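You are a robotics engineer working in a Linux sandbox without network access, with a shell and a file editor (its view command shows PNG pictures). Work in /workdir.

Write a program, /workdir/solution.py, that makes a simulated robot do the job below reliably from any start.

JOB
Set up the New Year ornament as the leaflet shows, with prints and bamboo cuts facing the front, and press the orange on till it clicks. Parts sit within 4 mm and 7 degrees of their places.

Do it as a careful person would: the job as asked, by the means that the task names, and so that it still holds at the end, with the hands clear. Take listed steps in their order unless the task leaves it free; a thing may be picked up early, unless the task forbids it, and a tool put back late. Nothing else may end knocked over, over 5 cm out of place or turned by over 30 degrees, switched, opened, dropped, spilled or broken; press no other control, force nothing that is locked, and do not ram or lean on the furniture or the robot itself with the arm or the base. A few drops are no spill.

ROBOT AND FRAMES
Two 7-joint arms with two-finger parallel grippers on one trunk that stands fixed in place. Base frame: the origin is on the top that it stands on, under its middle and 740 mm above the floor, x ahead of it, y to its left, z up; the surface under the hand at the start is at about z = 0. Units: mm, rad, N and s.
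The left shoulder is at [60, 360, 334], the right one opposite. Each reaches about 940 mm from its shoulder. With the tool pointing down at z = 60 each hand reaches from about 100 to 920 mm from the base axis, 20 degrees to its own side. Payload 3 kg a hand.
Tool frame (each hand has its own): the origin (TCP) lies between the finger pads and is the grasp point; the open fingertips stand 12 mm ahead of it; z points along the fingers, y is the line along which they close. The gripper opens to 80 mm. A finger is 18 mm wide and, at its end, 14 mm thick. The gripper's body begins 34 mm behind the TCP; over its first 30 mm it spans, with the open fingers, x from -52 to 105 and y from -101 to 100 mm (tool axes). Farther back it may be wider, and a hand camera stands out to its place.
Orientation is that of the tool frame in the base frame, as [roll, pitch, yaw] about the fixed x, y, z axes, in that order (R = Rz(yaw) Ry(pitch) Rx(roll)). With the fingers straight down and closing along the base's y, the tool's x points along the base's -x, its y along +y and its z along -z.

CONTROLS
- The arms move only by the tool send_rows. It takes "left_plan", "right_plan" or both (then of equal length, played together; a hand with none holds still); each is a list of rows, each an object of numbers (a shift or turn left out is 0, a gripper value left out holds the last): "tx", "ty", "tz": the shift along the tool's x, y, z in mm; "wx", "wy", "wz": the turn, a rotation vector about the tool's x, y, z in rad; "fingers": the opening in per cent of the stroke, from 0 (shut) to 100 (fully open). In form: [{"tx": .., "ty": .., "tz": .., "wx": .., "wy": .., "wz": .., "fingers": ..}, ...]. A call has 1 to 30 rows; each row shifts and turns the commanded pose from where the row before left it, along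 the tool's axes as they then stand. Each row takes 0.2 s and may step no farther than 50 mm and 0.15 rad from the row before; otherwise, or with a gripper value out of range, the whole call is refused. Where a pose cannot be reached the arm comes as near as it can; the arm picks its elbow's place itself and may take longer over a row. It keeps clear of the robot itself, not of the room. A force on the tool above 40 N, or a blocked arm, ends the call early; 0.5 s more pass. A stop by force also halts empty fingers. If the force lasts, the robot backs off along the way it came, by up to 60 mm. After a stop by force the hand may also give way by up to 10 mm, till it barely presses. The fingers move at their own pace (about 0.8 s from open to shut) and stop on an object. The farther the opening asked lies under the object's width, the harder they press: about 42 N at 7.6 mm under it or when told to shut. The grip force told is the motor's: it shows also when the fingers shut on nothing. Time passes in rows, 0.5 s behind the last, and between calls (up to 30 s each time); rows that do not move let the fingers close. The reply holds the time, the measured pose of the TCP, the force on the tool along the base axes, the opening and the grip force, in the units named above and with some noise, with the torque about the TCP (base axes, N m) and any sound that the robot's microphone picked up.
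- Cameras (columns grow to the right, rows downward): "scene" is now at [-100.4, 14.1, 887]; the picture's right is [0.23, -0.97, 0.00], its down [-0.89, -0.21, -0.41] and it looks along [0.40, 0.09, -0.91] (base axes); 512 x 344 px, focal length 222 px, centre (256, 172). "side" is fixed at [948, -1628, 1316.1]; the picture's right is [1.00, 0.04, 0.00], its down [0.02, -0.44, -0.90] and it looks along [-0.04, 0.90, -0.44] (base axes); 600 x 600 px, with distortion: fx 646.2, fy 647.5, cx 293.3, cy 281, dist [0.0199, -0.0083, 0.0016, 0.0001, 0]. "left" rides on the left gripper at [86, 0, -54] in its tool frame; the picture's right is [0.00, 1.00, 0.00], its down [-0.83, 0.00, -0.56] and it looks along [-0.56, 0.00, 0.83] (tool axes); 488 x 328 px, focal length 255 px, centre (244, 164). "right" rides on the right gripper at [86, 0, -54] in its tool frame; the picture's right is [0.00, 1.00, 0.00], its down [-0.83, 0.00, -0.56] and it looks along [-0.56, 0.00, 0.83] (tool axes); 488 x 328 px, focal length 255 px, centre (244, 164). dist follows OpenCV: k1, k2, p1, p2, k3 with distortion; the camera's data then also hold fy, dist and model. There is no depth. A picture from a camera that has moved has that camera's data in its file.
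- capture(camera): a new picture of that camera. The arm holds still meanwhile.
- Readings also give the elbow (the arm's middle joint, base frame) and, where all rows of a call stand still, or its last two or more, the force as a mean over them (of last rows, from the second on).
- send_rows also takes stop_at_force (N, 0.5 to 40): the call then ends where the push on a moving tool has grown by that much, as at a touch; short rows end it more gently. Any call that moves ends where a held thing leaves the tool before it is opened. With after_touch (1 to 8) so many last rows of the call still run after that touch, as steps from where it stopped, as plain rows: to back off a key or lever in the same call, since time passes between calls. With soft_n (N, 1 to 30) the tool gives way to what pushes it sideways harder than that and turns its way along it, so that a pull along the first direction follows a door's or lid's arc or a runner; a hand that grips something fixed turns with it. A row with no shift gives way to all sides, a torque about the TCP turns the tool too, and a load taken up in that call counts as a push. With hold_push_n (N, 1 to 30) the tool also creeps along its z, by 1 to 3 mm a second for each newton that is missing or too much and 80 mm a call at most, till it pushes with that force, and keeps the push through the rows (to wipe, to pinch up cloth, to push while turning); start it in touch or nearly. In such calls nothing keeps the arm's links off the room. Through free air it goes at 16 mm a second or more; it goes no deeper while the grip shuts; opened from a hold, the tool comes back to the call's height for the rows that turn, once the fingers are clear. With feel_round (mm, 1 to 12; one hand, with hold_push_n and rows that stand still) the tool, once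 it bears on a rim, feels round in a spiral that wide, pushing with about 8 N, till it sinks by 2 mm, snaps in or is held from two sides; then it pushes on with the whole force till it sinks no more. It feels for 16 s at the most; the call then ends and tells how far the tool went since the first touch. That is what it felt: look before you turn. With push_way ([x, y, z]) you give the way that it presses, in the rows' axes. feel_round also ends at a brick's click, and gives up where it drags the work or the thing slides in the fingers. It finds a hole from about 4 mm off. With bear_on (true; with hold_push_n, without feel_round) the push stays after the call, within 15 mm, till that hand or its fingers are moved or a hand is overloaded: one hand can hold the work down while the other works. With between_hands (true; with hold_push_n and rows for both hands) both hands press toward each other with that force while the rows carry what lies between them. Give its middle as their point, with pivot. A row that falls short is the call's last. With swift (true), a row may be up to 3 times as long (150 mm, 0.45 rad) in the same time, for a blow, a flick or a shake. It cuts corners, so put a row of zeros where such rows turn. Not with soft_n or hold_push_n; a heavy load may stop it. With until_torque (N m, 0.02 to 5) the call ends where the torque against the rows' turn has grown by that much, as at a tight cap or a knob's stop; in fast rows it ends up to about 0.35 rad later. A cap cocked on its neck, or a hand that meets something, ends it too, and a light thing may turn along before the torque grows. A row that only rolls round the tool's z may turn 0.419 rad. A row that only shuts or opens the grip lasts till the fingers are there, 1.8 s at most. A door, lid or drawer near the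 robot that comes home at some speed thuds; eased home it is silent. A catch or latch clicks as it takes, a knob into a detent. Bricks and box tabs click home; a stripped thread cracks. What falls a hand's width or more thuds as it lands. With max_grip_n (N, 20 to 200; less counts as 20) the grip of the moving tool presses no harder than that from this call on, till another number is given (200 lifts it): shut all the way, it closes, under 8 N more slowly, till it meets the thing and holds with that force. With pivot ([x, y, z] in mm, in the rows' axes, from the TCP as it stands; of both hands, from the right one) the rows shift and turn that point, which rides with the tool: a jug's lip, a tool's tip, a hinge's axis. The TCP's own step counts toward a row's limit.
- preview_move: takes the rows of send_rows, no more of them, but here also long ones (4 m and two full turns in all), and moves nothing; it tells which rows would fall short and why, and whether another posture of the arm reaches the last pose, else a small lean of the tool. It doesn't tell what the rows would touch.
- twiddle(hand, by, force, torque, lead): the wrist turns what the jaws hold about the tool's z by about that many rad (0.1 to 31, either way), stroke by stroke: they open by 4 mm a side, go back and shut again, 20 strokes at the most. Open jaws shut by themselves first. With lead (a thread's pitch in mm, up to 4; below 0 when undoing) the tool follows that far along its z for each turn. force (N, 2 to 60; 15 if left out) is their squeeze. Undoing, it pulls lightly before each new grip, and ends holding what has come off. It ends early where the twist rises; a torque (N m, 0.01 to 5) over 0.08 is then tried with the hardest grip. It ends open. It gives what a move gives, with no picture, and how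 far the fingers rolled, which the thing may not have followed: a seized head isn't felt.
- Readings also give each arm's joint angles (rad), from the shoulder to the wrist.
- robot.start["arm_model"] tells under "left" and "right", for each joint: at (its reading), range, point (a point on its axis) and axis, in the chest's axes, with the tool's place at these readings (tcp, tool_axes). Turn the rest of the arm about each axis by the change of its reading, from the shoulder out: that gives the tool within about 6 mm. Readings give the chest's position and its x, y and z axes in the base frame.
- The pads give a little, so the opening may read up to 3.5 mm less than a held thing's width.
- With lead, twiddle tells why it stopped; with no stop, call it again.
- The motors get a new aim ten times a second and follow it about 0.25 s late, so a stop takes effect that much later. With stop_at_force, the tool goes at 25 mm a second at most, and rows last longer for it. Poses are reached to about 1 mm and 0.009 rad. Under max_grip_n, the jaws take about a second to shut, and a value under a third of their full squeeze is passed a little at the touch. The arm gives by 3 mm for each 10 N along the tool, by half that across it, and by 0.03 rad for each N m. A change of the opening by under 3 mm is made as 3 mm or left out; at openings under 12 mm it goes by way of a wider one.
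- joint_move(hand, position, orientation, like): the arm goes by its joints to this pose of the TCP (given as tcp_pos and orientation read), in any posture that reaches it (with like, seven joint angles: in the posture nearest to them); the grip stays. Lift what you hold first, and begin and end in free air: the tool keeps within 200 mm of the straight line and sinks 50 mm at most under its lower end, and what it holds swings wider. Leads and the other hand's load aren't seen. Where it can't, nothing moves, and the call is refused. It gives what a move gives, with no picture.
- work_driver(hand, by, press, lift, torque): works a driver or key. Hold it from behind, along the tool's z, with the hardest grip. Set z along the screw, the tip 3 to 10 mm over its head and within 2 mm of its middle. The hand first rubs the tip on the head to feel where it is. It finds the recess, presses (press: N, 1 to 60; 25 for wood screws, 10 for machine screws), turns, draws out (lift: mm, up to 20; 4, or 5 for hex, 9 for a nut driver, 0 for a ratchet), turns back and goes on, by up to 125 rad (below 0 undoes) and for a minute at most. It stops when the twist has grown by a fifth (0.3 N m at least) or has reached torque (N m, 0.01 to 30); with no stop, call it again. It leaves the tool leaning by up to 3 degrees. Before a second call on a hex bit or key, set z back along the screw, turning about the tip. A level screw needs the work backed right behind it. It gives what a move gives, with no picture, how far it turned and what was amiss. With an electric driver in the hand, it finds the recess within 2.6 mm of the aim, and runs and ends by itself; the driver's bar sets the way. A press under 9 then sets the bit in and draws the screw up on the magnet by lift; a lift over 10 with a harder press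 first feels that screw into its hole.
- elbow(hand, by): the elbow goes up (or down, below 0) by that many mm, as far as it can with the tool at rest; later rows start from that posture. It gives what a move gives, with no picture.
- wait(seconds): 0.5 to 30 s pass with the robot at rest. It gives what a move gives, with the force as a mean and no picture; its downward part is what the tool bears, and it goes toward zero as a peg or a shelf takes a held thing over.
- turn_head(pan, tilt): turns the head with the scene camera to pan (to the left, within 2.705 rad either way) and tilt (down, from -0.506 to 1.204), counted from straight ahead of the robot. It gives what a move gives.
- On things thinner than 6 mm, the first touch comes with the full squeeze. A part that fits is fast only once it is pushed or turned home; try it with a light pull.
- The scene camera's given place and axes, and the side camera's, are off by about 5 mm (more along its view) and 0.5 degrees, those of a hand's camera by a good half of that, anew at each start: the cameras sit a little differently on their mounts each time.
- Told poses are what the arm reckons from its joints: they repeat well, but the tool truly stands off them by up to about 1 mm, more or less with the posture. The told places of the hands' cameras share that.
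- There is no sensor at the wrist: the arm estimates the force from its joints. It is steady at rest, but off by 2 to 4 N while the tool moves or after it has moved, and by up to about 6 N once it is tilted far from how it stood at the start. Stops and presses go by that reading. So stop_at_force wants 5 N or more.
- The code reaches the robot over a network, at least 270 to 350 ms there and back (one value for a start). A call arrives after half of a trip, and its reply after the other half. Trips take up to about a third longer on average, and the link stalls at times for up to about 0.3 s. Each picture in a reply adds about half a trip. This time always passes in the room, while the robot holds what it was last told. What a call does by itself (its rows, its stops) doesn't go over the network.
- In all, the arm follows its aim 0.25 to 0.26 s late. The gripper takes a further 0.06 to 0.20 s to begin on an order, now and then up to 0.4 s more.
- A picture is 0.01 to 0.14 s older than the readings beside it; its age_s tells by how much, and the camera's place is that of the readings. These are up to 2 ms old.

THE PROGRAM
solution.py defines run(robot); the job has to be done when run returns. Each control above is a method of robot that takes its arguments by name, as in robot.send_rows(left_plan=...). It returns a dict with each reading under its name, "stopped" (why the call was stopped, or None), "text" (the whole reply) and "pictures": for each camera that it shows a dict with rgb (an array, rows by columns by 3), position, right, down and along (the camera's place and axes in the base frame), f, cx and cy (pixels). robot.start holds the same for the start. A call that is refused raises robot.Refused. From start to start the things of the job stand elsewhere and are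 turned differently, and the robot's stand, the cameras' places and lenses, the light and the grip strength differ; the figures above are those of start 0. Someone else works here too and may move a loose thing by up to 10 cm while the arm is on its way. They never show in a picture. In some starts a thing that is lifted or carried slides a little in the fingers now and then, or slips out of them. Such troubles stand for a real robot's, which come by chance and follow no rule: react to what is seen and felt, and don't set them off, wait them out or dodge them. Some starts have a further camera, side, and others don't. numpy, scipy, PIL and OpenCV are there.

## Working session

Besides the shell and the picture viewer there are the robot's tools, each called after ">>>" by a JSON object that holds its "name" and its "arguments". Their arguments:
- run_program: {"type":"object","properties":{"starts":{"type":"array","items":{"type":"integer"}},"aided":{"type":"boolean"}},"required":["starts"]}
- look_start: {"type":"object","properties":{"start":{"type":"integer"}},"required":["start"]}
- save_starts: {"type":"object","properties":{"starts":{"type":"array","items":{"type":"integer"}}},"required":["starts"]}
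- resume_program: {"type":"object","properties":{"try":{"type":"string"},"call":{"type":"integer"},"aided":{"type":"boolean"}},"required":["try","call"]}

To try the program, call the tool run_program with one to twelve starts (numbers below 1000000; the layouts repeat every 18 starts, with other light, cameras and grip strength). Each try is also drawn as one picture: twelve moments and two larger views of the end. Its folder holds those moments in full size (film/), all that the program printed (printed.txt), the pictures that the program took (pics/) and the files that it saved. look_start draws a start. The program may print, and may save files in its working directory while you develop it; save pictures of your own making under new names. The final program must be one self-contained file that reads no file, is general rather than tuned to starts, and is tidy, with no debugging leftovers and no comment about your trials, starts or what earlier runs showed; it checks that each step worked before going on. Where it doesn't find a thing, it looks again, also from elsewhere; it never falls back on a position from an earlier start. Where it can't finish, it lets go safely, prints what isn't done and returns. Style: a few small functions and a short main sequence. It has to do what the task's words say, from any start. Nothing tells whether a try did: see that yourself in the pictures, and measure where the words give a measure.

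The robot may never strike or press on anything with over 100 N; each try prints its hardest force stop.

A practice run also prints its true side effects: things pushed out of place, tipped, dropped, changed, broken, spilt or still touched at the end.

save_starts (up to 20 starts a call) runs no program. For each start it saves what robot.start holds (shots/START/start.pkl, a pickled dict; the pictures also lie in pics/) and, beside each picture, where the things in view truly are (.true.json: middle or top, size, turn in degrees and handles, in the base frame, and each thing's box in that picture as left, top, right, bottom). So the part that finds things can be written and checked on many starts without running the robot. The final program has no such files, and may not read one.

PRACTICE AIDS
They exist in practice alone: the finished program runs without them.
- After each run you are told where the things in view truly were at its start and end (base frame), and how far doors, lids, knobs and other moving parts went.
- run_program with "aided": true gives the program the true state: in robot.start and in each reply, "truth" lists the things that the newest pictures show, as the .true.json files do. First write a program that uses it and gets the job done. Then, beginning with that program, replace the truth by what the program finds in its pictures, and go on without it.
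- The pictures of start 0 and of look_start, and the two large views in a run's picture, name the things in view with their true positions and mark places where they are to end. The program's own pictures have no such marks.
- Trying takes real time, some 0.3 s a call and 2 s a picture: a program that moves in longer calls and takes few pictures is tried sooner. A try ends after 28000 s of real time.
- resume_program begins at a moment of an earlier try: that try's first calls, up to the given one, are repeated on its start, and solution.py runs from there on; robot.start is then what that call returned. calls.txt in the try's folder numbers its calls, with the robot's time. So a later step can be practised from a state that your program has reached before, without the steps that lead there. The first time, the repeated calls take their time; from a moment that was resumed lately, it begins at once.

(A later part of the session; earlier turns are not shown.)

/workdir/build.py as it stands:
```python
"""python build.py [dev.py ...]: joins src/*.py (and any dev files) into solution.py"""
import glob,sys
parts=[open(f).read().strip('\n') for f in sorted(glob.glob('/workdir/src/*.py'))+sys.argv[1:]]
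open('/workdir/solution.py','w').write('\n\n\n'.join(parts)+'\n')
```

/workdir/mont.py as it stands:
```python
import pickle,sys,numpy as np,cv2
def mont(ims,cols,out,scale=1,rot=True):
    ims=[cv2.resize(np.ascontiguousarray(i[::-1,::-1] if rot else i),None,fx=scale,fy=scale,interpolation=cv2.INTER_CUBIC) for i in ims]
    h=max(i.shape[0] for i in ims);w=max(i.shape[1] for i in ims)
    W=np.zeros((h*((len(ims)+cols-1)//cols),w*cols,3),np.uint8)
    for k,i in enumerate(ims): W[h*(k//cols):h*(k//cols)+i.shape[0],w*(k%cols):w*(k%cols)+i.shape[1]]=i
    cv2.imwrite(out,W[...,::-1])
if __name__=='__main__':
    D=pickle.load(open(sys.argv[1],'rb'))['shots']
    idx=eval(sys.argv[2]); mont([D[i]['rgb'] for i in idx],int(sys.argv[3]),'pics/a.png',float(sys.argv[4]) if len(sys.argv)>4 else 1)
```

```bash
cd /workdir && cat src/g_find.py src/h_grasp.py
```

```text
# ---------------------------------------------------------------- finding the things

ON_TABLE = leeway(10, 15, lift=0.05, tilt=0.02)
CLEAR = 0.88  # the merit from which a thing counts as seen
EVERYWHERE = np.array([[20, -700], [800, 740]])


def likeness(shots, kind, poses, dots=1500):
    return sum(np.array(shot.likeness(kind, poses, dots)) for shot in shots)


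def merit(shots, thing, things):
    """How well the pictures bear a thing out, by its edges and, less, by its colours."""
    (score,), (area,) = likeness(shots, thing.kind, thing.world()[None])
    share, count = support(shots, [thing], things)
    return share * count / (count + 15) + min(score / (area + 50), 2) / 4


def peaks(poses, scores, count, distance, angle):
    """The best poses that differ from each other."""
    best = []
    for k in np.argsort(-scores)[:2000]:
        near = norm(poses[best, :3, 3] - poses[k, :3, 3]) < distance
        if not (near & (poses[best, :3, 0] @ poses[k, :3, 0] > np.cos(angle))).any() and len(best) < count:
            best.append(k)
    return poses[best]


def climb(shots, kind, poses, step, turn):
    """Moves each pose on the table to where the colours match best."""
    moves = np.vstack([np.zeros(3), np.eye(3), -np.eye(3)]) * [step, step, turn * (kind.period > 0)]
    poses, scores = poses.copy(), np.zeros(len(poses))
    for scale, dots in ((0.6, 500), (0.3, 1000), (0.12, 1500)):
        x, y, yaw = moves.T * scale
        moving = np.arange(len(poses))
        for _ in range(8):
            near = poses[moving, None] @ flat(x, y, 0, yaw)
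            found = likeness(shots, kind, near.reshape(-1, 4, 4), dots)[0].reshape(len(near), -1)
            poses[moving], scores[moving] = near[np.arange(len(near)), found.argmax(1)], found.max(1)
            moving = moving[found.argmax(1) > 0]
            if not len(moving):
                break
    return poses, scores


def candidates(shots, kind, things, area):
    """The likeliest poses of a thing on the table between two corners."""
    step, wide = np.clip(kind.shape.radius / 5, 5, 20), np.ptp(kind.shape.corners[:, 0]) > 50
    spots = grid(*(np.arange(low, high, step) for low, high in area.T), [8])
    strange = np.nansum([shot.strangeness(spots) - 0.8 for shot in shots], 0)
    taken = clearance(balls(5, spots)[:, None], MAST + [b for thing in things for b in thing.blocks()], -np.inf) < 0
    spots = spots[(strange > 0) & ~taken & on_table(shots[0].table, spots)]
    if not len(spots):
        return []
    poses = flat(*spots.T[:2], 0, kind.yaws[:None if wide else 1, None]).reshape(-1, 4, 4)
    poses = peaks(poses, likeness(shots, kind, poses, 60 + int(kind.shape.radius))[0], 10, 4 * step, 40 * DEG)
    return peaks(*climb(shots, kind, poses, step, 15 * DEG), 3, kind.shape.radius, np.pi)


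def settle(shots, thing, things):
    """Turns a standing thing to where it fits the pictures best. Gives its merit."""
    kind, tried = thing.kind, []
    poses, scores = climb(shots, kind, flat(*thing.world()[:3, 3], kind.yaws), 4, 8 * DEG)
    starts = peaks(poses, scores, 4, np.inf, min(kind.period / 6, 25) * DEG)
    for T, reaches in [(T, (4, 2.5, 1.5)) for T in starts] + [(starts[0], (12, 8, 6, 4, 2.5, 1.5))]:
        thing.attach(thing.parent, T)
        fit(shots, [thing], things, {thing: ON_TABLE}, reaches)
        tried.append((merit(shots, thing, things), thing.T))
    best, thing.T = max(tried, key=lambda pair: pair[0])
    return best


def locate(shots, kind, things, area):
    """The best match for a thing of this kind besides the known things: its merit and its pose."""
    if kind is LEAFLET:
        shots = [shot.bleached(things) for shot in shots]
    for shot in shots:
        shot.set_backdrop(things)
    best = 0, None
    for T in candidates(shots, kind, things, area):
        thing = Thing(kind, T)
        best = max(best, (settle(shots, thing, things + [thing]), thing.T), key=lambda pair: pair[0])
        if best[0] > 1:
            break
    return best


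def find(cell, shots, kind, things, near=None):
    """The pose of a thing on the table. Where the pictures don't show it clearly, the hands look again."""
    needed = {LEAFLET: 0.4, BOARD: 0.75, FULL_HOLDER: 0.8}.get(kind, CLEAR)
    area = EVERYWHERE if near is None else near[:2] + np.array([[-150], [150]])
    spots, fresh = [near] * 3 * (near is not None) + list(grid((220, 500), (-450, -150, 150, 450), [0])), []
    while True:
        score, T = locate(shots, kind, things, area) if shots else (0, None)
        if score > needed:
            return T
        if not spots:
            raise Trouble(f'the {kind.name} is nowhere to be seen')
        spot, way = spots.pop(0), unit(np.r_[DICE.normal(size=2), 0])
        area = area if spot is near else EVERYWHERE
        fresh += cell.look(spot, (400, 470), (15, 30), lambda towards: 3 * towards @ way)
        if score > needed - 0.3:
            fresh += cell.look(T[:3, 3], (250, 330, 450), (15, 35), lambda towards: -3 * towards @ way)
        shots = fresh[-4:]


def learn_table(cell, shots):
    """Takes each camera's colour balance and the table's outline from the first pictures."""
    top = []
    for arm in cell.arms:
        points, colours = map(np.vstack, zip(*[shot.bare_table() for shot in shots if shot.arm is arm]))
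        table = np.median(colours[(points[:, 0] > 50) & (abs(points[:, 1]) < 450)], 0)
        pads = np.median([shot.pad_colour() for shot in shots if shot.arm is arm], 0)
        arm.gain = np.float32(table / TABLE if table.max() < 248 else pads / PAD)
        top.append(points[agreement(tint(colours / arm.gain), tint(table / arm.gain)) > -1, :2])
    cells, counts = np.unique(np.vstack(top) // 30, axis=0, return_counts=True)
    cell.table = ConvexHull(cells[counts > 2] * 30 + 15).equations
    for shot in shots:
        shot.balance()
        shot.table = cell.table


def overview(cell):
    """Pictures of the whole table from high up."""
    shots = []
    for arm in cell.arms:
        cell.grip(arm, 80)
        cell.reach(arm, flat(z=max(0, 380 - arm.aim[2, 3])) @ arm.aim)
    for arm in cell.arms:
        cell.park(arm)
    for arm in cell.arms:
        side = np.sign(arm.points[0, 1])
        for x, y in ((180, 100), (330, 500), (540, 300), (440, -60)):
            shots += cell.look([x, side * y, 0], (470, 520), (0, 15, 30), lambda towards: -8 * towards[:, 2], [arm])
        shots += cell.look([680, 100 + side * 100, 80], (520, 570), (30, 40), lambda towards: 8 * towards[:, 0], [arm])
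        cell.park(arm)
    if len({shot.arm for shot in shots}) < 2:
        raise Trouble('a hand gets no view of the table')
    learn_table(cell, shots)
    return shots


def calibrate(cell, board, shots):
    """Finds how the cameras sit on the hands, from views of the board all round. Adds these to the shots."""
    for arm in cell.arms:
        ways = np.zeros((1, 3))
        for tilt in (0, 40, 40, 50):
            for shot in cell.look(board.T[:3, 3], (250, 290), [tilt], lambda w: 3 * np.maximum(w @ ways.T, 0).sum(1), [arm]):
                shots.append(shot)
                ways = np.vstack([ways, unit((shot.camera() - board.T)[:3, 3] * [1, 1, 0]) * (tilt > 0)])
        cell.park(arm)
    loose = {board: leeway(4, 2, 0.05, 0.02), **{arm.mount: leeway(4, 0.5) for arm in cell.arms}}
    fit(shots, [board], cell.things, loose, (5, 4, 3, 2))
    fit(shots, [board], cell.things, loose | {shot.stance: leeway(0.3, 0.05) for shot in shots}, (2, 1.5, 1.5))


def survey(cell):
    """Finds every thing on the table."""
    shots, things = overview(cell), cell.things
    board = Thing(BOARD, find(cell, shots, BOARD, things))
    things.append(board)
    loose = {board: leeway(8, 3, 0.05, 0.02), **{arm.mount: leeway(4, 0.5) for arm in cell.arms}}
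    fit(shots, [board], things, loose, (6, 4, 3, 2, 1.5))
    holder = Thing(HOLDER, find(cell, shots, FULL_HOLDER, things))
    things += [holder] + [Thing(kind, T, holder) for kind, T in SLOTS.items() if kind is not HOLDER]
    things.append(Thing(LEAFLET, find(cell, shots, LEAFLET, things)))
    cell.floor = FREE_AIR
    calibrate(cell, board, shots)
    fit(shots, things[1:5], things, {holder: ON_TABLE})
    for kind in (TRAY, FOOT, LARGE, SMALL, FRUIT, BAMBOO, BAMBOO, BARREL, TUB, TUB):
        things.append(Thing(kind, find(cell, shots, kind, things)))
# ---------------------------------------------------------------- choosing a grasp

DOWN = np.diag([-1.0, 1.0, -1.0, 1.0])
SPARE_TO_TAKE, SPARE_TO_LEAVE = (9, 14, 22), (7, 11)  # by how much the jaws may stand wider than the part
HEIGHTS = flat(z=np.array([0, 7, 15, 25, 40, 60, 90, 130])[:, None])


@functools.cache
def grasps(kind):
    """Tool poses in a thing's frame, widths, dislikes, and a family: grasps that only its symmetry tells apart."""
    rows = [(flat(*point, heading * DEG) @ pose(turn=(0, pitch * DEG, 0)) @ DOWN, width, dislike,
             hash((k, pitch, heading % kind.period if kind.period else 0)))
            for k, (point, width, headings, dislike) in enumerate(kind.holds)
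            for heading in headings for pitch in range(0, 360, 10)]
    return [np.array(column) for column in zip(*rows)]


def hand_room(tools, widths, spares, blocks):
    """For each tool pose the opening that leaves the most room on the way down to it, and that room."""
    openings = np.clip(np.add.outer(spares, widths), 14, 80)
    rooms = np.tile(clearance(carried(HEIGHTS @ tools, HAND_BODY), blocks, far=12).min(0), (len(spares), 1))
    free = rooms[0] > 0
    for room, opening in zip(rooms, openings if free.any() else ()):
        fingers = finger_balls(HEIGHTS @ tools[free], opening[free])
        room[free] = np.minimum(room[free], clearance(fingers, blocks, far=12).min(0))
    best = (rooms + openings / 100).argmax(0), np.arange(len(tools))
    return openings[best], rooms[best]


def postures_over(cell, arm, tools):
    """For each tool pose the best posture in free air from which to go straight down to it, and its cost."""
    height = headroom(cell, tools, arm.rough_hand())
    Q = arm.postures(flat(z=np.minimum([0 * height, height, height + 30], 500)) @ tools)
    cost = np.nan_to_num(arm.strain(Q).max(0) + norm(Q[2] - Q[0]) / 2, nan=np.inf)
    few = np.argsort(cost, 1)[:, :21:3]
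    Q, cost = np.nan_to_num(np.take_along_axis(Q[:2], few[None, ..., None], 2)), np.take_along_axis(cost, few, 1)
    low, parked = arm.rough_balls(Q[0]), cell.other(arm).rough_balls(PARKED)
    room = np.minimum.reduce([clearance(low[..., 5:16, :], cell.blocks(), 40) - 10, cell.robot_room(low, parked),
                              cell.room(arm, Q[1], parked)])
    cost = np.where(room > 0, cost + 3 * np.exp(-np.maximum(room, 0) / 10), np.inf)
    best = np.arange(len(tools)), cost.argmin(1)
    return Q[1][best], cost[best]


class Approaches:
    """Ways for the hands to come down to each of some tool poses, with their openings, postures and costs."""

    def __init__(self, cell, arms, tools, widths, spares, blocks):
        tilt, room, self.opening = np.arccos(np.clip(-tools[:, 2, 2], -1, 1)), *np.zeros((2, len(tools)))
        steep = tilt < 65 * DEG
        if steep.any():
            self.opening[steep], room[steep] = hand_room(tools[steep], widths[steep], spares, blocks)
        free = room > 0.8
        self.q, self.cost = np.zeros((len(arms), len(tools), 7)), np.full((len(arms), len(tools)), np.inf)
        for k, arm in enumerate(arms if free.any() else ()):
            self.q[k, free], cost = postures_over(cell, arm, tools[free])
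            self.cost[k, free] = cost + 8 * np.exp(-room[free] / 3) + 2 * tilt[free] ** 2


def blocks_with(cell, thing, T):
    """What is in the way once the thing stands at this pose."""
    return cell.blocks([thing]) + Thing(thing.kind, T).blocks()


def ways_to_take(cell, thing):
    holds, widths, *_ = grasps(thing.kind)
    return Approaches(cell, cell.arms, thing.world() @ holds, widths, SPARE_TO_TAKE, cell.blocks())


def ways_to_leave(cell, thing, goal):
    holds, widths, *_ = grasps(thing.kind)
    return Approaches(cell, cell.arms, goal @ holds, widths, SPARE_TO_LEAVE, blocks_with(cell, thing, goal))


class Pick:
    """The best grasp that serves both to take a thing and to set it at a goal; its cost is infinite if none does."""

    def __init__(self, cell, thing, goal):
        holds, widths, dislikes, family = grasps(thing.kind)
        self.thing, self.taking, self.leaving = thing, ways_to_take(cell, thing), ways_to_leave(cell, thing, goal)
        alike = np.where(family[:, None] == family, self.leaving.cost[:, None], np.inf).min(2)
        self.costs = self.taking.cost + dislikes + alike
        a, k = np.unravel_index(self.costs.argmin(), self.costs.shape)
        self.arm, self.q, self.cost = cell.arms[a], self.taking.q[a, k], self.costs[a, k]
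        self.hold, self.width, self.opening = holds[k], widths[k], self.taking.opening[k]


def plan_place(cell, arm, goal):
    """The posture over the goal and the opening to let go with. A thing that is alike all round is turned to suit."""
    thing, hold = arm.load, inv(arm.load.world()) @ arm.stance.T
    turns = flat(yaw=np.arange(0, 360, thing.kind.period or 10) * DEG)
    ways = Approaches(cell, [arm], goal @ turns @ hold, np.full(len(turns), arm.span), SPARE_TO_LEAVE,
                      blocks_with(cell, thing, goal))
    cost = ways.cost[0] + norm((ways.q[0] - arm.q) * JOINT_WEIGHTS) / 8
    if cost.min() == np.inf:
        raise Trouble(f'the hand has no room to set the {thing.name} there')
    thing.T = thing.T @ inv(turns[cost.argmin()])
    return ways.q[0, cost.argmin()], ways.opening[cost.argmin()]


def stopover(cell, thing, *ways):
    """A pose on a free spot of the table where the thing can be handled with a good grasp of each of these ways."""
    holds, widths, *_ = grasps(thing.kind)
    spots = grid(range(200, 561, 40), range(-440, 441, 40), [0])
    free = clearance(balls(0, spots + 20 * Z)[:, None], cell.blocks() + cell.body, -np.inf, 130)
    free = (free - norm(spots - [380, 0, 0]) / 20) * on_table(cell.table + [0, 0, 70], spots)
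    for spot in peaks(flat(*spots[free > 45].T), free[free > 45], 8, 110, np.pi):
        poses, cost = spot @ flat(yaw=np.arange(0, 360, 30) * DEG), 0
        for way in ways:
            good = np.argsort(way.cost.min(0))[:16]
            there = Approaches(cell, cell.arms, (poses[:, None] @ holds[good]).reshape(-1, 4, 4),
                               np.tile(widths[good], len(poses)), SPARE_TO_TAKE, cell.blocks([thing]))
            cost = cost + (there.cost.reshape(2, len(poses), -1) + way.cost[:, None, good]).min((0, 2))
        if cost.min() < np.inf:
            return poses[cost.argmin()]
    raise Trouble(f'there is no free spot for the {thing.name}')
```

```bash
cd /workdir && cat src/i_job.py src/j_main.py; cat lib.py; cat show.py
```

```text
# ---------------------------------------------------------------- taking and setting a part

GRIP = 25  # N
TOUCH = 7  # N
STANCE = leeway(0.7, 0.1)
SLIP = np.array([3, 0.4, 3, 0.7 * DEG, 5 * DEG, 0.7 * DEG])


class Seat:
    """A part's place on its base; `depth` is how far it sinks into or onto what holds it there."""

    def __init__(self, thing, base, place, depth):
        self.thing, self.base, self.place, self.depth = thing, base, place, depth

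    def goal(self):
        front = self.base if self.base.kind.period else self.base.chain()[0]
        return flat(*self.base.world()[:3, 3], yaw_of(front.world())) @ self.place

    def miss(self):
        """How far the part is beside and above its place, and by how much it is tilted and turned."""
        T, period = inv(self.goal()) @ self.thing.world(), self.thing.kind.period * DEG
        turn = abs((yaw_of(T) + period / 2) % period - period / 2) if period else 0
        return np.array([norm(T[:2, 3]), T[2, 3], np.arccos(min(T[2, 2], 1)) / DEG, turn / DEG])

    def taken(self):
        return (abs(self.miss()) < (2.5, 2.5, 4, 5)).all()


def seen(cell, shots, thing):
    """The merit of a thing where it is believed to be."""
    for shot in shots:
        shot.set_backdrop([other for other in cell.things if other is not thing])
    return merit(shots, thing, cell.things)


def from_front(thing):
    """A dislike of all views but those of the thing's front."""
    return lambda towards: 4 * towards @ thing.world()[:3, 1]


def study(cell, thing):
    """Makes out from close by which way a thing faces."""
    shots = []
    for _ in range(4):
        spot = apply(thing.world(), thing.shape.middle)
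        shots += cell.look(spot, (190, 230, 270), (40, 50), from_front(thing), subjects=[thing])
        if not shots or seen(cell, shots, thing) < 0.3 or settle(shots, thing, cell.things) < CLEAR:
            raise Lost(thing)
        if min(unit((shot.camera()[:3, 3] - spot) * [1, 1, 0]) @ thing.world()[:3, 1] for shot in shots) < -0.5:
            return


class Lost(Trouble):
    def __init__(self, thing):
        super().__init__(f'the {thing.name} is not where it was')
        self.thing = thing


def seize(cell, pick, force):
    """Brings the hand down to a thing, as its camera guides it, and shuts the fingers."""
    arm, thing = pick.arm, pick.thing
    cell.make_way(arm)
    cell.travel(arm, pick.q)
    shots = cell.shoot(arm)
    cell.grip(arm, pick.opening)
    tips = (thing.world() @ pick.hold)[2, 3] - 15
    above = apply(thing.world(), thing.shape.corners)[:, 2].max() + 10 - tips
    for height in (above, 0):
        fit(shots, [thing], cell.things, {thing: leeway(2, 3, 0.3, 0.1)})
        LOG('take', cell, thing, shots)
        if seen(cell, shots, thing) < 0.4:
            raise Lost(thing)
        cell.reach(arm, flat(z=height) @ thing.world() @ pick.hold, stop_at_force=12)
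        shots = cell.shoot(arm)
    fit(shots, [thing], cell.things, {thing: leeway(2, 3, 0.3, 0.1)})
    LOG('between', cell, thing, shots)
    cell.grip(arm, 0, max_grip_n=force)
    LOG('gripped %s %.1f of %.1f pitch %.0f cost %.0f' % (arm.side, arm.width, pick.width, np.arcsin(pick.hold[2, 0]) / DEG, pick.cost), cell, thing, [])
    if not -4.5 < arm.width - pick.width < 3 or arm.width < 0.4:
        raise Lost(thing)


def take(cell, pick):
    """Picks a part up."""
    arm, thing = pick.arm, pick.thing
    seize(cell, pick, GRIP)
    arm.slip.T, arm.load, arm.span = np.eye(4), thing, pick.width
    thing.attach(arm.slip)
    thing.T = flat(y=-apply(thing.T, pick.hold[:3, 3])[1]) @ thing.T
    cell.reach(arm, flat(z=22) @ arm.aim, step=6)
    cell.rise(arm)


def watch(cell, arms, seat):
    """Measures the part against its base."""
    shots, thing, board = cell.shoot(*arms), seat.thing, seat.base.chain()[0]
    loose = {shot.stance: STANCE for shot in shots}
    loose |= {seat.base: leeway(0.3, 0.3, 0.01, 0.01), board: leeway(1.5, 0.7, 0.01, 0.01)}
    if thing is arms[0].load:
        loose |= {arms[0].slip: SLIP, thing: leeway(0.2, 3, tilt=0.3)}
    else:
        loose[thing] = leeway(2, 4, tilt=2)
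    fit(shots, [thing, *seat.base.chain()], cell.things, loose, (6, 4, 3, 2, 1.5, 1.5))
    LOG('watch', cell, thing, shots, seat)
    return shots


def steer(arm, goal):
    """The tool pose that takes the load to the goal. A slight turn is left out, as it would be less exact."""
    now = arm.load.world()
    if apart(now, goal)[1] * max(arm.load.shape.radius, 50) < 0.7:
        return frame(arm.aim[:3, :3], arm.tool[:3, 3] + goal[:3, 3] - now[:3, 3])
    return arm.reckoned(goal @ inv(now) @ arm.stance.T)


def bring_watcher(cell, arm, seat):
    """Puts the other hand where it sees the part go in. Gives the arms whose cameras are of use."""
    thing, goal = seat.thing, seat.goal()
    hand = carried(goal @ inv(thing.world()) @ arm.stance.T, arm.rough_hand())
    lower = arm.postures(goal @ inv(thing.world()) @ arm.stance.T)
    lower = arm.forward(lower[np.nan_to_num(norm(lower - arm.q), nan=np.inf).argmin()])[1]
    others = np.vstack([arm.rough_balls(arm.q), hand, np.nan_to_num(lower)])
    own = unit((arm.tool @ arm.mount.T - arm.tool)[:3, 3] * [1, 1, 0])
    front = goal[:3, 1] * (2 if thing.kind in (BAMBOO, BARREL, FAN, SCREEN) else 0.5)
    watcher = cell.aim_camera([cell.other(arm)], goal[:3, 3] + (seat.depth + 8) * Z, (200, 240, 280, 340), (40, 50, 60),
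                              lambda towards: towards @ front + 1.5 * (towards @ own) ** 2, seat.base.chain(), others)
    return [arm, watcher] if watcher else [arm]


def insert(cell, arms, seat):
    """Lines the held part up over its place and lets it sink in, till it is there or meets something."""
    arm = arms[0]
    for height in (seat.depth + 20, seat.depth + 4, seat.depth + 4, seat.depth + 4):
        cell.reach(arm, steer(arm, flat(z=height) @ seat.goal()), stop_at_force=12)
        watch(cell, arms, seat)
        if height < seat.depth + 10 and (seat.miss()[[0, 2, 3]] < (0.8, 1.2, 1.2)).all():
            break
    tool = steer(arm, flat(z=0.5) @ seat.goal())
    cell.reach(arm, flat(z=seat.depth + 2.5) @ tool)
    reply = cell.slide(arm, tool, step=1.3, stop_at_force=TOUCH)
    LOG('inserted %s %s' % (reply['stopped'], arm.force), cell, seat.thing, [])
    watch(cell, arms, seat)


def put(cell, arm, seat):
    """Sets the held part in its place and lets go."""
    thing = seat.thing
    q, opening = plan_place(cell, arm, seat.goal())
    cell.travel(arm, q)
    arms = bring_watcher(cell, arm, seat)
    for _ in range(3):
        insert(cell, arms, seat)
        if thing.kind is FRUIT:
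            reply = cell.call('send_rows', **{f'{arm.side}_plan': [{}] * 12}, hold_push_n=28, push_way=(-arm.tool[2, :3]).tolist())
            print(reply['text'], list(reply))
            arm.aim = arm.tool
            watch(cell, arms, seat)
        if seat.taken():
            break
    else:
        raise Trouble(f'the {thing.name} does not go into its place')
    cell.grip(arm, opening)
    thing.attach(seat.base)
    arm.load = None
    cell.reach(arm, flat(z=25) @ arm.aim, step=8)
    cell.rise(arm)
    watch(cell, arms, seat)
    if not seat.taken():
        raise Trouble(f'the {thing.name} does not sit right')
    T = thing.world()
    thing.attach(seat.base if seat.depth else None, flat(*T[:2, 3], seat.goal()[2, 3], yaw_of(T)))
# ---------------------------------------------------------------- the job

def leaflet_steps(things):
    """The seats, in the order of the leaflet."""
    def the(kind, number=0):
        return [thing for thing in things if thing.kind is kind][number]
    board = the(BOARD)
    return [Seat(the(FOOT), board, flat(0, 0, 14), 7), Seat(the(SCREEN), board, flat(0, 70, 14), 18),
            Seat(the(TRAY), the(FOOT), flat(0, 0, 36), 8),
            Seat(the(LARGE), the(TRAY), flat(0, -5, 11.3), 10.5), Seat(the(FAN), the(TRAY), flat(0, 38, 11), 18),
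            Seat(the(SMALL), the(LARGE), flat(0, 0, 26), 8),
            Seat(the(FRUIT), the(SMALL), flat(0, 0, 22), 7),
            Seat(the(TUB), board, flat(-100, 18, 14), 8), Seat(the(TUB, 1), board, flat(100, 18, 14), 8),
            Seat(the(BAMBOO), the(TUB), flat(0, 0, 4), 30), Seat(the(BAMBOO, 1), the(TUB, 1), flat(0, 0, 4), 30),
            Seat(the(BARREL), board, flat(80, -50, 14), 8), Seat(the(PLAQUE), board, flat(-80, -52, 14), 12)]


def loose_parts(cell):
    """The parts that stand on the bare table."""
    return [thing for thing in cell.things if not thing.parent and thing.kind not in (BOARD, HOLDER, LEAFLET)]


def move(cell, pick, seat):
    if pick.cost == np.inf:
        raise Trouble(f'no hand has room to take the {seat.thing.name}')
    take(cell, pick)
    put(cell, pick.arm, seat)


def set_aside(cell, thing, *ways):
    """Stands a part on a free spot."""
    board, spot = cell.things[0], stopover(cell, thing, *ways)
    LOG('aside to %s' % spot[:2, 3], cell, thing, [])
    move(cell, Pick(cell, thing, spot), Seat(thing, board, inv(board.world()) @ spot, 0))


def choose(cell, seat):
    """The best pick for a seat. Of two parts that are alike, the handier becomes the seat's."""
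    thing, loose = seat.thing, loose_parts(cell)
    picks = [Pick(cell, part, seat.goal()) for part in {thing, *(t for t in loose if t.kind is thing.kind)}]
    pick = min(picks, key=lambda p: (p.cost, p.taking.cost.min()))
    thing.T, pick.thing.T, pick.thing = pick.thing.T, thing.T, thing
    return pick


def set_up(cell, seat):
    """Brings a part to its seat. Where no one grasp will do, it or a neighbour is first stood elsewhere."""
    thing = seat.thing
    for _ in range(4):
        pick = choose(cell, seat)
        if pick.cost < np.inf:
            return move(cell, pick, seat)
        if pick.leaving.cost.min() == np.inf:
            break
        if pick.taking.cost.min() < np.inf and thing.kind not in SLOTS:
            set_aside(cell, thing, pick.taking, pick.leaving)
        else:
            neighbour = min((t for t in loose_parts(cell) if t is not thing), key=lambda t: apart(t.T, thing.world())[0])
            set_aside(cell, neighbour, ways_to_take(cell, neighbour))
    raise Trouble(f'no hand has room to set the {thing.name}')


def run(robot):
    cell = Cell(robot)
    survey(cell)
    for thing in cell.things:
        if thing.kind in (BAMBOO, BARREL):
            study(cell, thing)
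    LOG('survey', cell, None, [])
    for seat in leaflet_steps(cell.things):
        set_up(cell, seat)
    for arm in cell.arms:
        cell.park(arm)
"""offline helpers: rebuilds a Cell and Shots from a survey.pkl"""
import pickle,glob,time,sys,numpy as np,cv2
src=''.join(open(f).read()+'\n' for f in sorted(glob.glob('/workdir/src/*.py')))
import os
open('/workdir/_joined%d.tmp'%os.getpid(),'w').write(src); os.replace('/workdir/_joined%d.tmp'%os.getpid(),'/workdir/_joined.py')
from _joined import *
import _joined as S
from mont import mont
np.set_printoptions(precision=2,suppress=True,linewidth=170)
KINDS={'lacquer board':BOARD,'offering stand foot':FOOT,'offering tray':TRAY,'large mochi':LARGE,'small mochi':SMALL,'straw tub':TUB,'bamboo bundle':BAMBOO,'sake barrel':BARREL,'gold screen':SCREEN,'red fan':FAN,'greeting plaque':PLAQUE,'toy orange':FRUIT,'leaflet':LEAFLET,'ornament holder':HOLDER}
class Fake:
    def __init__(s,start): s.start=start
def true_things(truth):
    return [Thing(KINDS[t['name']],flat(*t['centre'][:2],t['foot_top_z'][0],t['yaw']*DEG)) for t in truth if t['name'] in KINDS]
def load(path):
    D=pickle.load(open(path,'rb')); cell=Cell(Fake(D['start'])); shots=[]
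    for r in D['raw']:
        arm=cell.arms[r['side']=='right']; arm.stance=Node(r['tool']); s=Shot(arm,r['pic'],r['balls'],cell.table); s.raw=r['pic']['rgb']; shots.append(s)
    learn_table(cell,shots[:8])
    for s in shots[8:]: s.balance(); s.table=cell.table
    return cell,shots,D
def draw(shot,things,allthings=None,k=2,img=None):
    im=cv2.resize(np.clip(shot.image if img is None else img,0,255).astype(np.uint8),None,fx=k,fy=k,interpolation=cv2.INTER_CUBIC)
    for t in things:
        p,w,st=shot.outline(t,allthings or things)
        if len(p):
            for u in (shot.project(t,p,w)[1]+.5)*k: im[int(u[1]),int(u[0])]=(0,255,255)
    return im
SURVEYS=sorted(glob.glob('/workdir/runs/*/survey.pkl'))
def posed(path):
    """a survey with mounts and things fitted from the truth"""
    cell,shots,D=load(path); things=true_things(D['truth']); board=[t for t in things if t.kind is BOARD][0]; n=D['n']
    loose={board:leeway(3,2,.1,.01),**{a.mount:leeway(4,.6) for a in cell.arms}}
    fit(shots[n:],[board],things,loose,(8,6,4,3,2,1.5))
    loose.update({s.stance:leeway(.3,.05) for s in shots}); loose.update({t:leeway(.4,.4,.01,.01) for t in things if t is not board})
    fit(shots,things,things,loose,(4,2,1.5))
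    return cell,shots,D,things
BYNAME={k.name:k for k in (BOARD,HOLDER,LEAFLET,FOOT,SCREEN,TRAY,LARGE,FAN,SMALL,FRUIT,TUB,BAMBOO,BARREL,PLAQUE)}
class FakeArm: pass
def snap(run,n):
    """a logged moment: shots, things, the subject, the record"""
    D=pickle.load(open(glob.glob(f'/workdir/runs/{run}')[0]+'/s%03d.pkl'%n,'rb')); shots=[]
    for r in D['shots']:
        a=FakeArm(); a.side=r['side']; a.stance=Node(r['stance']); a.mount=Node(r['mount']); a.gain=r['gain']
        rgb=cv2.imdecode(r['jpg'],1)
        s=Shot(a,dict(rgb=rgb,f=r['f'],cx=r['centre'][0]+.5,cy=r['centre'][1]+.5),r['balls'],r['table']); s.balance(); s.raw=rgb; s.rec=r; shots.append(s)
    things=[Thing(BYNAME[name],T) for name,T in D['things']]
    return shots,things,things[D['thing']],D
def zoom(shot,thing,things,size=480,subjects=None,plain=False,pad=1.25):
    c=apply(shot.view(thing),thing.shape.middle); u=shot.pixels(c); r=max(min(thing.shape.radius*pad/max(c[2],50)*shot.f,200),20); k=size/2/r
    M=np.array([[k,0,size/2-k*u[0]],[0,k,size/2-k*u[1]]]); im=cv2.warpAffine(np.clip(shot.image,0,255).astype(np.uint8),M,(size,size),flags=cv2.INTER_CUBIC)
    if not plain:
        for t in subjects or [thing]:
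            p,w,st=shot.outline(t,things)
            if len(p):
                for v,s in zip(shot.project(t,p,w)[1]*k+M[:,2],st): cv2.circle(im,(int(v[0]),int(v[1])),1,(0,255,255) if norm(s)>45 else (255,0,255),-1)
    return im
def sheet(ims,name,cols=4):
    ims=list(ims)
    while len(ims)%cols: ims.append(ims[0]*0)
    cv2.imwrite('/workdir/pics/'+name,np.vstack([np.hstack(ims[i:i+cols]) for i in range(0,len(ims),cols)])[...,::-1])
"""show.py run n n ...: zoomed overlays of logged moments"""
from lib import *
ims=[]
for a in sys.argv[1:]:
    if not a.isdigit(): run=a; continue
    shots,things,t,D=snap(run,int(a))
    for s in shots:
        im=zoom(s,t,things,subjects=[t]+([things[D['base']]] if D['base'] is not None else [])); cv2.putText(im,'%s %s %s'%(a,s.arm.side,D['what']),(5,20),0,.6,(255,255,0),2); ims.append(im)
sheet(ims,'show.png')
```

```bash
cd /workdir && python build.py dev_log.py && python -c "import solution" && rm -f log.txt && wc -l solution.py
```

```text
1506 solution.py
```

>>> {"name": "run_program", "arguments": {"starts": [1,4,8,10,13], "aided": true}}

```text
start 1: the program ran to its end; ended at 409 s after 193 calls; force stops 0; side effects: none; picture: runs/020_start1/film.png
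truly, at the start (base frame, mm): lacquer board middle [345.0, 164.0, 16.0], turned -99.0 degrees; offering stand foot middle [505.0, 140.0, 22.0], turned -22.0 degrees; offering tray middle [225.0, 422.0, 15.0], turned 59.0 degrees; large mochi middle [559.0, 248.0, 17.0], turned 92.0 degrees; small mochi middle [474.0, 515.0, 15.0], turned 101.0 degrees; straw tub middle [166.0, 18.0, 17.0], turned -146.0 degrees; bamboo bundle middle [294.0, -84.0, 50.0], turned -80.0 degrees; straw tub middle [187.0, -103.0, 17.0], turned -59.0 degrees; bamboo bundle middle [368.0, -160.0, 50.0], turned -124.0 degrees; sake barrel middle [251.0, -38.0, 18.0], turned 94.0 degrees; gold screen middle [559.0, -174.0, 71.0], turned -75.0 degrees; red fan middle [488.0, -142.0, 61.0], turned -75.0 degrees; greeting plaque middle [517.0, -248.0, 41.0], turned -75.0 degrees; toy orange middle [412.0, 354.0, 12.0], turned -52.0 degrees; leaflet middle [718.0, 320.0, 133.0], turned -89.0 degrees; ornament holder middle [530.0, -182.0, 14.0], turned -75.0 degrees
truly, at the end (base frame, mm): lacquer board middle [345.0, 164.0, 16.0], turned -99.0 degrees; offering stand foot middle [345.0, 164.0, 36.0], turned -10.0 degrees; offering tray middle [225.0, 422.0, 15.0], turned 59.0 degrees; large mochi middle [559.0, 248.0, 17.0], turned 92.0 degrees; small mochi middle [474.0, 515.0, 15.0], turned 101.0 degrees; straw tub middle [166.0, 18.0, 17.0], turned -146.0 degrees; bamboo bundle middle [294.0, -84.0, 50.0], turned -80.0 degrees; straw tub middle [187.0, -103.0, 17.0], turned -59.0 degrees; bamboo bundle middle [368.0, -160.0, 50.0], turned -124.0 degrees; sake barrel middle [251.0, -38.0, 18.0], turned 94.0 degrees; gold screen middle [417.0, 153.0, 77.0], turned -99.0 degrees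; red fan middle [488.0, -142.0, 61.0], turned -75.0 degrees; toy orange middle [412.0, 354.0, 12.0], turned -52.0 degrees; leaflet middle [718.0, 320.0, 133.0], turned -89.0 degrees; ornament holder middle [530.0, -182.0, 14.0], turned -75.0 degrees
tion.py", line 1452, in run
    set_up(cell, seat)
    ~~~~~~^^^^^^^^^^^^
  File "solution.py", line 1433, in set_up
    return move(cell, pick, seat)
  File "solution.py", line 1408, in move
    put(cell, pick.arm, seat)
    ~~~^^^^^^^^^^^^^^^^^^^^^^
  File "solution.py", line 1377, in put
    raise Trouble(f'the {thing.name} does not sit right')
<run_path>.Trouble: the screen does not sit right

start 4: the program ran to its end; ended at 1122 s after 610 calls; force stops 0; side effects: ny canes1 is still touched; picture: runs/020_start4/film.png
truly, at the start (base frame, mm): lacquer board middle [353.0, 9.0, 16.0], turned -87.0 degrees; offering stand foot middle [507.0, 78.0, 22.0], turned -170.0 degrees; offering tray middle [195.0, 221.0, 15.0], turned 91.0 degrees; large mochi middle [373.0, 398.0, 17.0], turned 150.0 degrees; small mochi middle [192.0, 66.0, 15.0], turned -141.0 degrees; straw tub middle [164.0, -22.0, 17.0], turned -158.0 degrees; bamboo bundle middle [330.0, -242.0, 50.0], turned -43.0 degrees; straw tub middle [233.0, -364.0, 17.0], turned 155.0 degrees; bamboo bundle middle [446.0, -254.0, 50.0], turned -94.0 degrees; sake barrel middle [392.0, -361.0, 18.0], turned -64.0 degrees; gold screen middle [579.0, -316.0, 71.0], turned -78.0 degrees; red fan middle [510.0, -280.0, 61.0], turned -78.0 degrees; greeting plaque middle [533.0, -387.0, 41.0], turned -78.0 degrees; leaflet middle [672.0, 174.0, 133.0], turned -87.0 degrees; ornament holder middle [550.0, -322.0, 14.0], turned -78.0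 degrees
truly, at the end (base frame, mm): lacquer board middle [353.0, 9.0, 16.0], turned -87.0 degrees; offering stand foot middle [353.0, 10.0, 36.0], turned -87.0 degrees; offering tray middle [353.0, 10.0, 65.0], turned -87.0 degrees; large mochi middle [349.0, 11.0, 79.0], turned 58.0 degrees; small mochi middle [348.0, 10.0, 102.0], turned -154.0 degrees; straw tub middle [365.0, 110.0, 31.0], turned -110.0 degrees; bamboo bundle middle [365.0, 111.0, 69.0], turned -87.0 degrees; straw tub middle [376.0, -90.0, 31.0], turned 8.0 degrees; bamboo bundle middle [446.0, -254.0, 50.0], turned -94.0 degrees; sake barrel middle [392.0, -361.0, 18.0], turned -64.0 degrees; gold screen middle [426.0, 13.0, 77.0], turned -87.0 degrees; red fan middle [394.0, 12.0, 115.0], turned -87.0 degrees; greeting plaque middle [533.0, -387.0, 41.0], turned -78.0 degrees; toy orange middle [348.0, 10.0, 121.0], turned -68.0 degrees; leaflet middle [672.0, 174.0, 133.0], turned -87.0 degrees
Trying another view: joint_move was refused: it found no way there; nothing moved
clock: 802.7
left_tcp_pos: [157.6, 8.8, 283.0]
left_orientation: [3.14, 0.45, 3.14]
left_wrist_force: [-0.1, 1.8, -0.4]
left_mean force: [-0.05, 1.84, -0.37]
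left_torque: [0.13, 0.0, -0.09]
left_gripper_width: 14.0
left_finger_force: 0.1
left_joint angles: [0.773, -0.688, 0.719, 2.784, -0.016, 0.824, 1.396]
left_elbow: [-87.0, 428.2, 617.9]
right_tcp_pos: [349.9, 9.6, 124.3]
right_orientation: [-3.14, 0.03, -0.115]
right_wrist_force: [-4.1, -7.5, 26.7]
right_mean force: [-3.81, -7.44, 24.96]
right_torque: [0.15, -0.38, -0.12]
right_gripper_width: 29.2
right_finger_force: 27.1
right_joint angles: [-0.531, 0.873, 1.374, 2.398, -1.129, 0.951, -1.382]
right_elbow: [319.1, -418.1, 525.1]
right joints allow a turn about the tool's z of: [4.014, -2.269]
chest position: [-0.1, -0.0, 334.0]
chest axes: [[1.0, 0.0, 0.0003], [0.0, 1.0, 0.0], [-0.0003, 0.0, 1.0]]
heard: snap ['stopped', 'text', 'clock', 'left_tcp_pos', 'left_orientation', 'left_wrist_force', 'left_mean force', 'left_torque', 'left_gripper_width', 'left_finger_force', 'left_joint angles', 'left_elbow', 'right_tcp_pos', 'right_orientation', 'right_wrist_force', 'right_mean force', 'right_torque', 'right_gripper_width', 'right_finger_force', 'right_joint angles', 'right_elbow', "right joints allow a turn about the tool's z of", 'chest position', 'chest axes', 'heard', 'truth', 'pictures']
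Trying another view: the left arm has no clear way
452, in run
    set_up(cell, seat)
    ~~~~~~^^^^^^^^^^^^
  File "solution.py", line 1433, in set_up
    return move(cell, pick, seat)
  File "solution.py", line 1408, in move
    put(cell, pick.arm, seat)
    ~~~^^^^^^^^^^^^^^^^^^^^^^
  File "solution.py", line 1369, in put
    raise Trouble(f'the {thing.name} does not go into its place')
<run_path>.Trouble: the bamboo does not go into its place

start 8: the program ran to its end; ended at 439 s after 231 calls; force stops 0; side effects: ny screen is still touched; picture: runs/020_start8/film.png
truly, at the start (base frame, mm): lacquer board middle [306.0, 51.0, 16.0], turned -175.0 degrees; offering stand foot middle [247.0, 282.0, 22.0], turned -77.0 degrees; offering tray middle [233.0, 450.0, 15.0], turned 72.0 degrees; large mochi middle [419.0, 381.0, 17.0], turned -88.0 degrees; small mochi middle [406.0, 240.0, 15.0], turned 172.0 degrees; straw tub middle [322.0, 195.0, 17.0], turned -66.0 degrees; bamboo bundle middle [286.0, -131.0, 50.0], turned -37.0 degrees; straw tub middle [192.0, -111.0, 17.0], turned -106.0 degrees; bamboo bundle middle [337.0, -188.0, 50.0], turned -141.0 degrees; sake barrel middle [323.0, -356.0, 18.0], turned 28.0 degrees; gold screen middle [545.0, -225.0, 71.0], turned -113.0 degrees; red fan middle [510.0, -155.0, 61.0], turned -113.0 degrees; toy orange middle [445.0, 482.0, 12.0], turned -157.0 degrees; leaflet middle [687.0, 192.0, 133.0], turned -96.0 degrees; ornament holder middle [518.0, -213.0, 14.0], turned -113.0 degrees
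truly, at the end (base frame, mm): lacquer board middle [306.0, 51.0, 16.0], turned -175.0 degrees; offering stand foot middle [307.0, 51.0, 36.0], turned -175.0 degrees; offering tray middle [233.0, 450.0, 15.0], turned 72.0 degrees; large mochi middle [419.0, 381.0, 17.0], turned -88.0 degrees; small mochi middle [406.0, 240.0, 15.0], turned 172.0 degrees; straw tub middle [322.0, 195.0, 17.0], turned -66.0 degrees; bamboo bundle middle [286.0, -131.0, 50.0], turned -37.0 degrees; straw tub middle [192.0, -111.0, 17.0], turned -106.0 degrees; bamboo bundle middle [337.0, -188.0, 50.0], turned -141.0 degrees; sake barrel middle [323.0, -356.0, 18.0], turned 28.0 degrees; gold screen middle [316.0, -18.0, 89.0], turned -175.0 degrees; red fan middle [510.0, -155.0, 61.0], turned -113.0 degrees; greeting plaque middle [467.0, -257.0, 41.0], turned -113.0 degrees; toy orange middle [445.0, 482.0, 12.0], turned -157.0 degrees; leaflet middle [687.0, 192.0, 133.0], turned -96.0 degrees; ornament holder middle [518.0, -213.0, 14.0], turned -113.0 degrees
452, in run
    set_up(cell, seat)
    ~~~~~~^^^^^^^^^^^^
  File "solution.py", line 1433, in set_up
    return move(cell, pick, seat)
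  File "solution.py", line 1408, in move
    put(cell, pick.arm, seat)
    ~~~^^^^^^^^^^^^^^^^^^^^^^
  File "solution.py", line 1369, in put
    raise Trouble(f'the {thing.name} does not go into its place')
<run_path>.Trouble: the screen does not go into its place

start 10: the program ran to its end; ended at 477 s after 244 calls; force stops 0; side effects: ny tray is still touched; picture: runs/020_start10/film.png
truly, at the start (base frame, mm): lacquer board middle [358.0, 68.0, 16.0], turned -19.0 degrees; offering stand foot middle [353.0, 278.0, 22.0], turned 171.0 degrees; offering tray middle [191.0, 521.0, 15.0], turned 166.0 degrees; large mochi middle [256.0, 257.0, 17.0], turned 129.0 degrees; small mochi middle [515.0, 283.0, 15.0], turned 34.0 degrees; straw tub middle [115.0, -174.0, 17.0], turned -88.0 degrees; bamboo bundle middle [329.0, -115.0, 50.0], turned -100.0 degrees; straw tub middle [201.0, -214.0, 17.0], turned 130.0 degrees; bamboo bundle middle [307.0, -180.0, 50.0], turned -163.0 degrees; sake barrel middle [575.0, -216.0, 18.0], turned 107.0 degrees; gold screen middle [482.0, -252.0, 71.0], turned -86.0 degrees; red fan middle [419.0, -206.0, 61.0], turned -86.0 degrees; greeting plaque middle [426.0, -316.0, 41.0], turned -86.0 degrees; toy orange middle [442.0, 400.0, 12.0], turned -79.0 degrees; leaflet middle [683.0, 308.0, 133.0], turned -90.0 degrees; ornament holder middle [452.0, -254.0, 14.0], turned -86.0 degrees
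truly, at the end (base frame, mm): lacquer board middle [358.0, 68.0, 16.0], turned -19.0 degrees; offering stand foot middle [358.0, 69.0, 36.0], turned 161.0 degrees; offering tray middle [191.0, 522.0, 134.0], turned 166.0 degrees; large mochi middle [256.0, 257.0, 17.0], turned 129.0 degrees; small mochi middle [515.0, 283.0, 15.0], turned 34.0 degrees; straw tub middle [115.0, -174.0, 17.0], turned -88.0 degrees; bamboo bundle middle [329.0, -115.0, 50.0], turned -100.0 degrees; straw tub middle [201.0, -214.0, 17.0], turned 130.0 degrees; bamboo bundle middle [307.0, -180.0, 50.0], turned -163.0 degrees; sake barrel middle [575.0, -216.0, 18.0], turned 107.0 degrees; gold screen middle [381.0, 134.0, 77.0], turned -19.0 degrees; red fan middle [419.0, -206.0, 61.0], turned -86.0 degrees; greeting plaque middle [426.0, -316.0, 41.0], turned -86.0 degrees; toy orange middle [442.0, 400.0, 12.0], turned -79.0 degrees
q.tolist(),
                      orientation=Rotation.from_matrix(tool[:3, :3]).as_euler('xyz').tolist())
  File "solution.py", line 1486, in _logged
    r=_call(self,control,**k); _S['calls']=_S.get('calls',0)+1
  File "solution.py", line 750, in call
    raise Trouble(f'{control} was refused: {refusal}') from None
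<run_path>.Trouble: joint_move was refused: it found no way there; nothing moved

start 13: the program ran to its end; ended at 422 s after 218 calls; force stops 0; side effects: ny screen is still touched; picture: runs/020_start13/film.png
truly, at the start (base frame, mm): lacquer board middle [349.0, 154.0, 16.0], turned -88.0 degrees; offering stand foot middle [480.0, 382.0, 22.0], turned -123.0 degrees; offering tray middle [346.0, 543.0, 15.0], turned -61.0 degrees; large mochi middle [528.0, 262.0, 17.0], turned -5.0 degrees; small mochi middle [486.0, 90.0, 15.0], turned -59.0 degrees; straw tub middle [182.0, 177.0, 17.0], turned -46.0 degrees; bamboo bundle middle [254.0, -123.0, 50.0], turned -95.0 degrees; straw tub middle [198.0, 88.0, 17.0], turned -59.0 degrees; bamboo bundle middle [300.0, -118.0, 50.0], turned -160.0 degrees; sake barrel middle [599.0, -148.0, 18.0], turned 61.0 degrees; gold screen middle [472.0, -177.0, 71.0], turned -92.0 degrees; red fan middle [415.0, -124.0, 61.0], turned -92.0 degrees; greeting plaque middle [410.0, -234.0, 41.0], turned -92.0 degrees; leaflet middle [697.0, 305.0, 133.0], turned -92.0 degrees; ornament holder middle [442.0, -175.0, 14.0], turned -92.0 degrees
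truly, at the end (base frame, mm): lacquer board middle [349.0, 154.0, 16.0], turned -88.0 degrees; offering stand foot middle [349.0, 154.0, 36.0], turned 2.0 degrees; offering tray middle [346.0, 543.0, 15.0], turned -61.0 degrees; large mochi middle [528.0, 262.0, 17.0], turned -5.0 degrees; small mochi middle [486.0, 90.0, 15.0], turned -59.0 degrees; straw tub middle [182.0, 177.0, 17.0], turned -46.0 degrees; bamboo bundle middle [254.0, -123.0, 50.0], turned -95.0 degrees; straw tub middle [198.0, 88.0, 17.0], turned -59.0 degrees; bamboo bundle middle [300.0, -118.0, 50.0], turned -160.0 degrees; sake barrel middle [599.0, -148.0, 18.0], turned 61.0 degrees; gold screen middle [418.0, 153.0, 89.0], turned -88.0 degrees; red fan middle [415.0, -124.0, 61.0], turned -92.0 degrees; greeting plaque middle [410.0, -234.0, 41.0], turned -92.0 degrees; toy orange middle [379.0, 437.0, 12.0], turned 154.0 degrees; ornament holder middle [443.0, -175.0, 14.0], turned -92.0 degrees; leaflet middle [697.0, 305.0, 133.0], turned -92.0 degrees
452, in run
    set_up(cell, seat)
    ~~~~~~^^^^^^^^^^^^
  File "solution.py", line 1433, in set_up
    return move(cell, pick, seat)
  File "solution.py", line 1408, in move
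    put(cell, pick.arm, seat)
    ~~~^^^^^^^^^^^^^^^^^^^^^^
  File "solution.py", line 1369, in put
    raise Trouble(f'the {thing.name} does not go into its place')
<run_path>.Trouble: the screen does not go into its place
```

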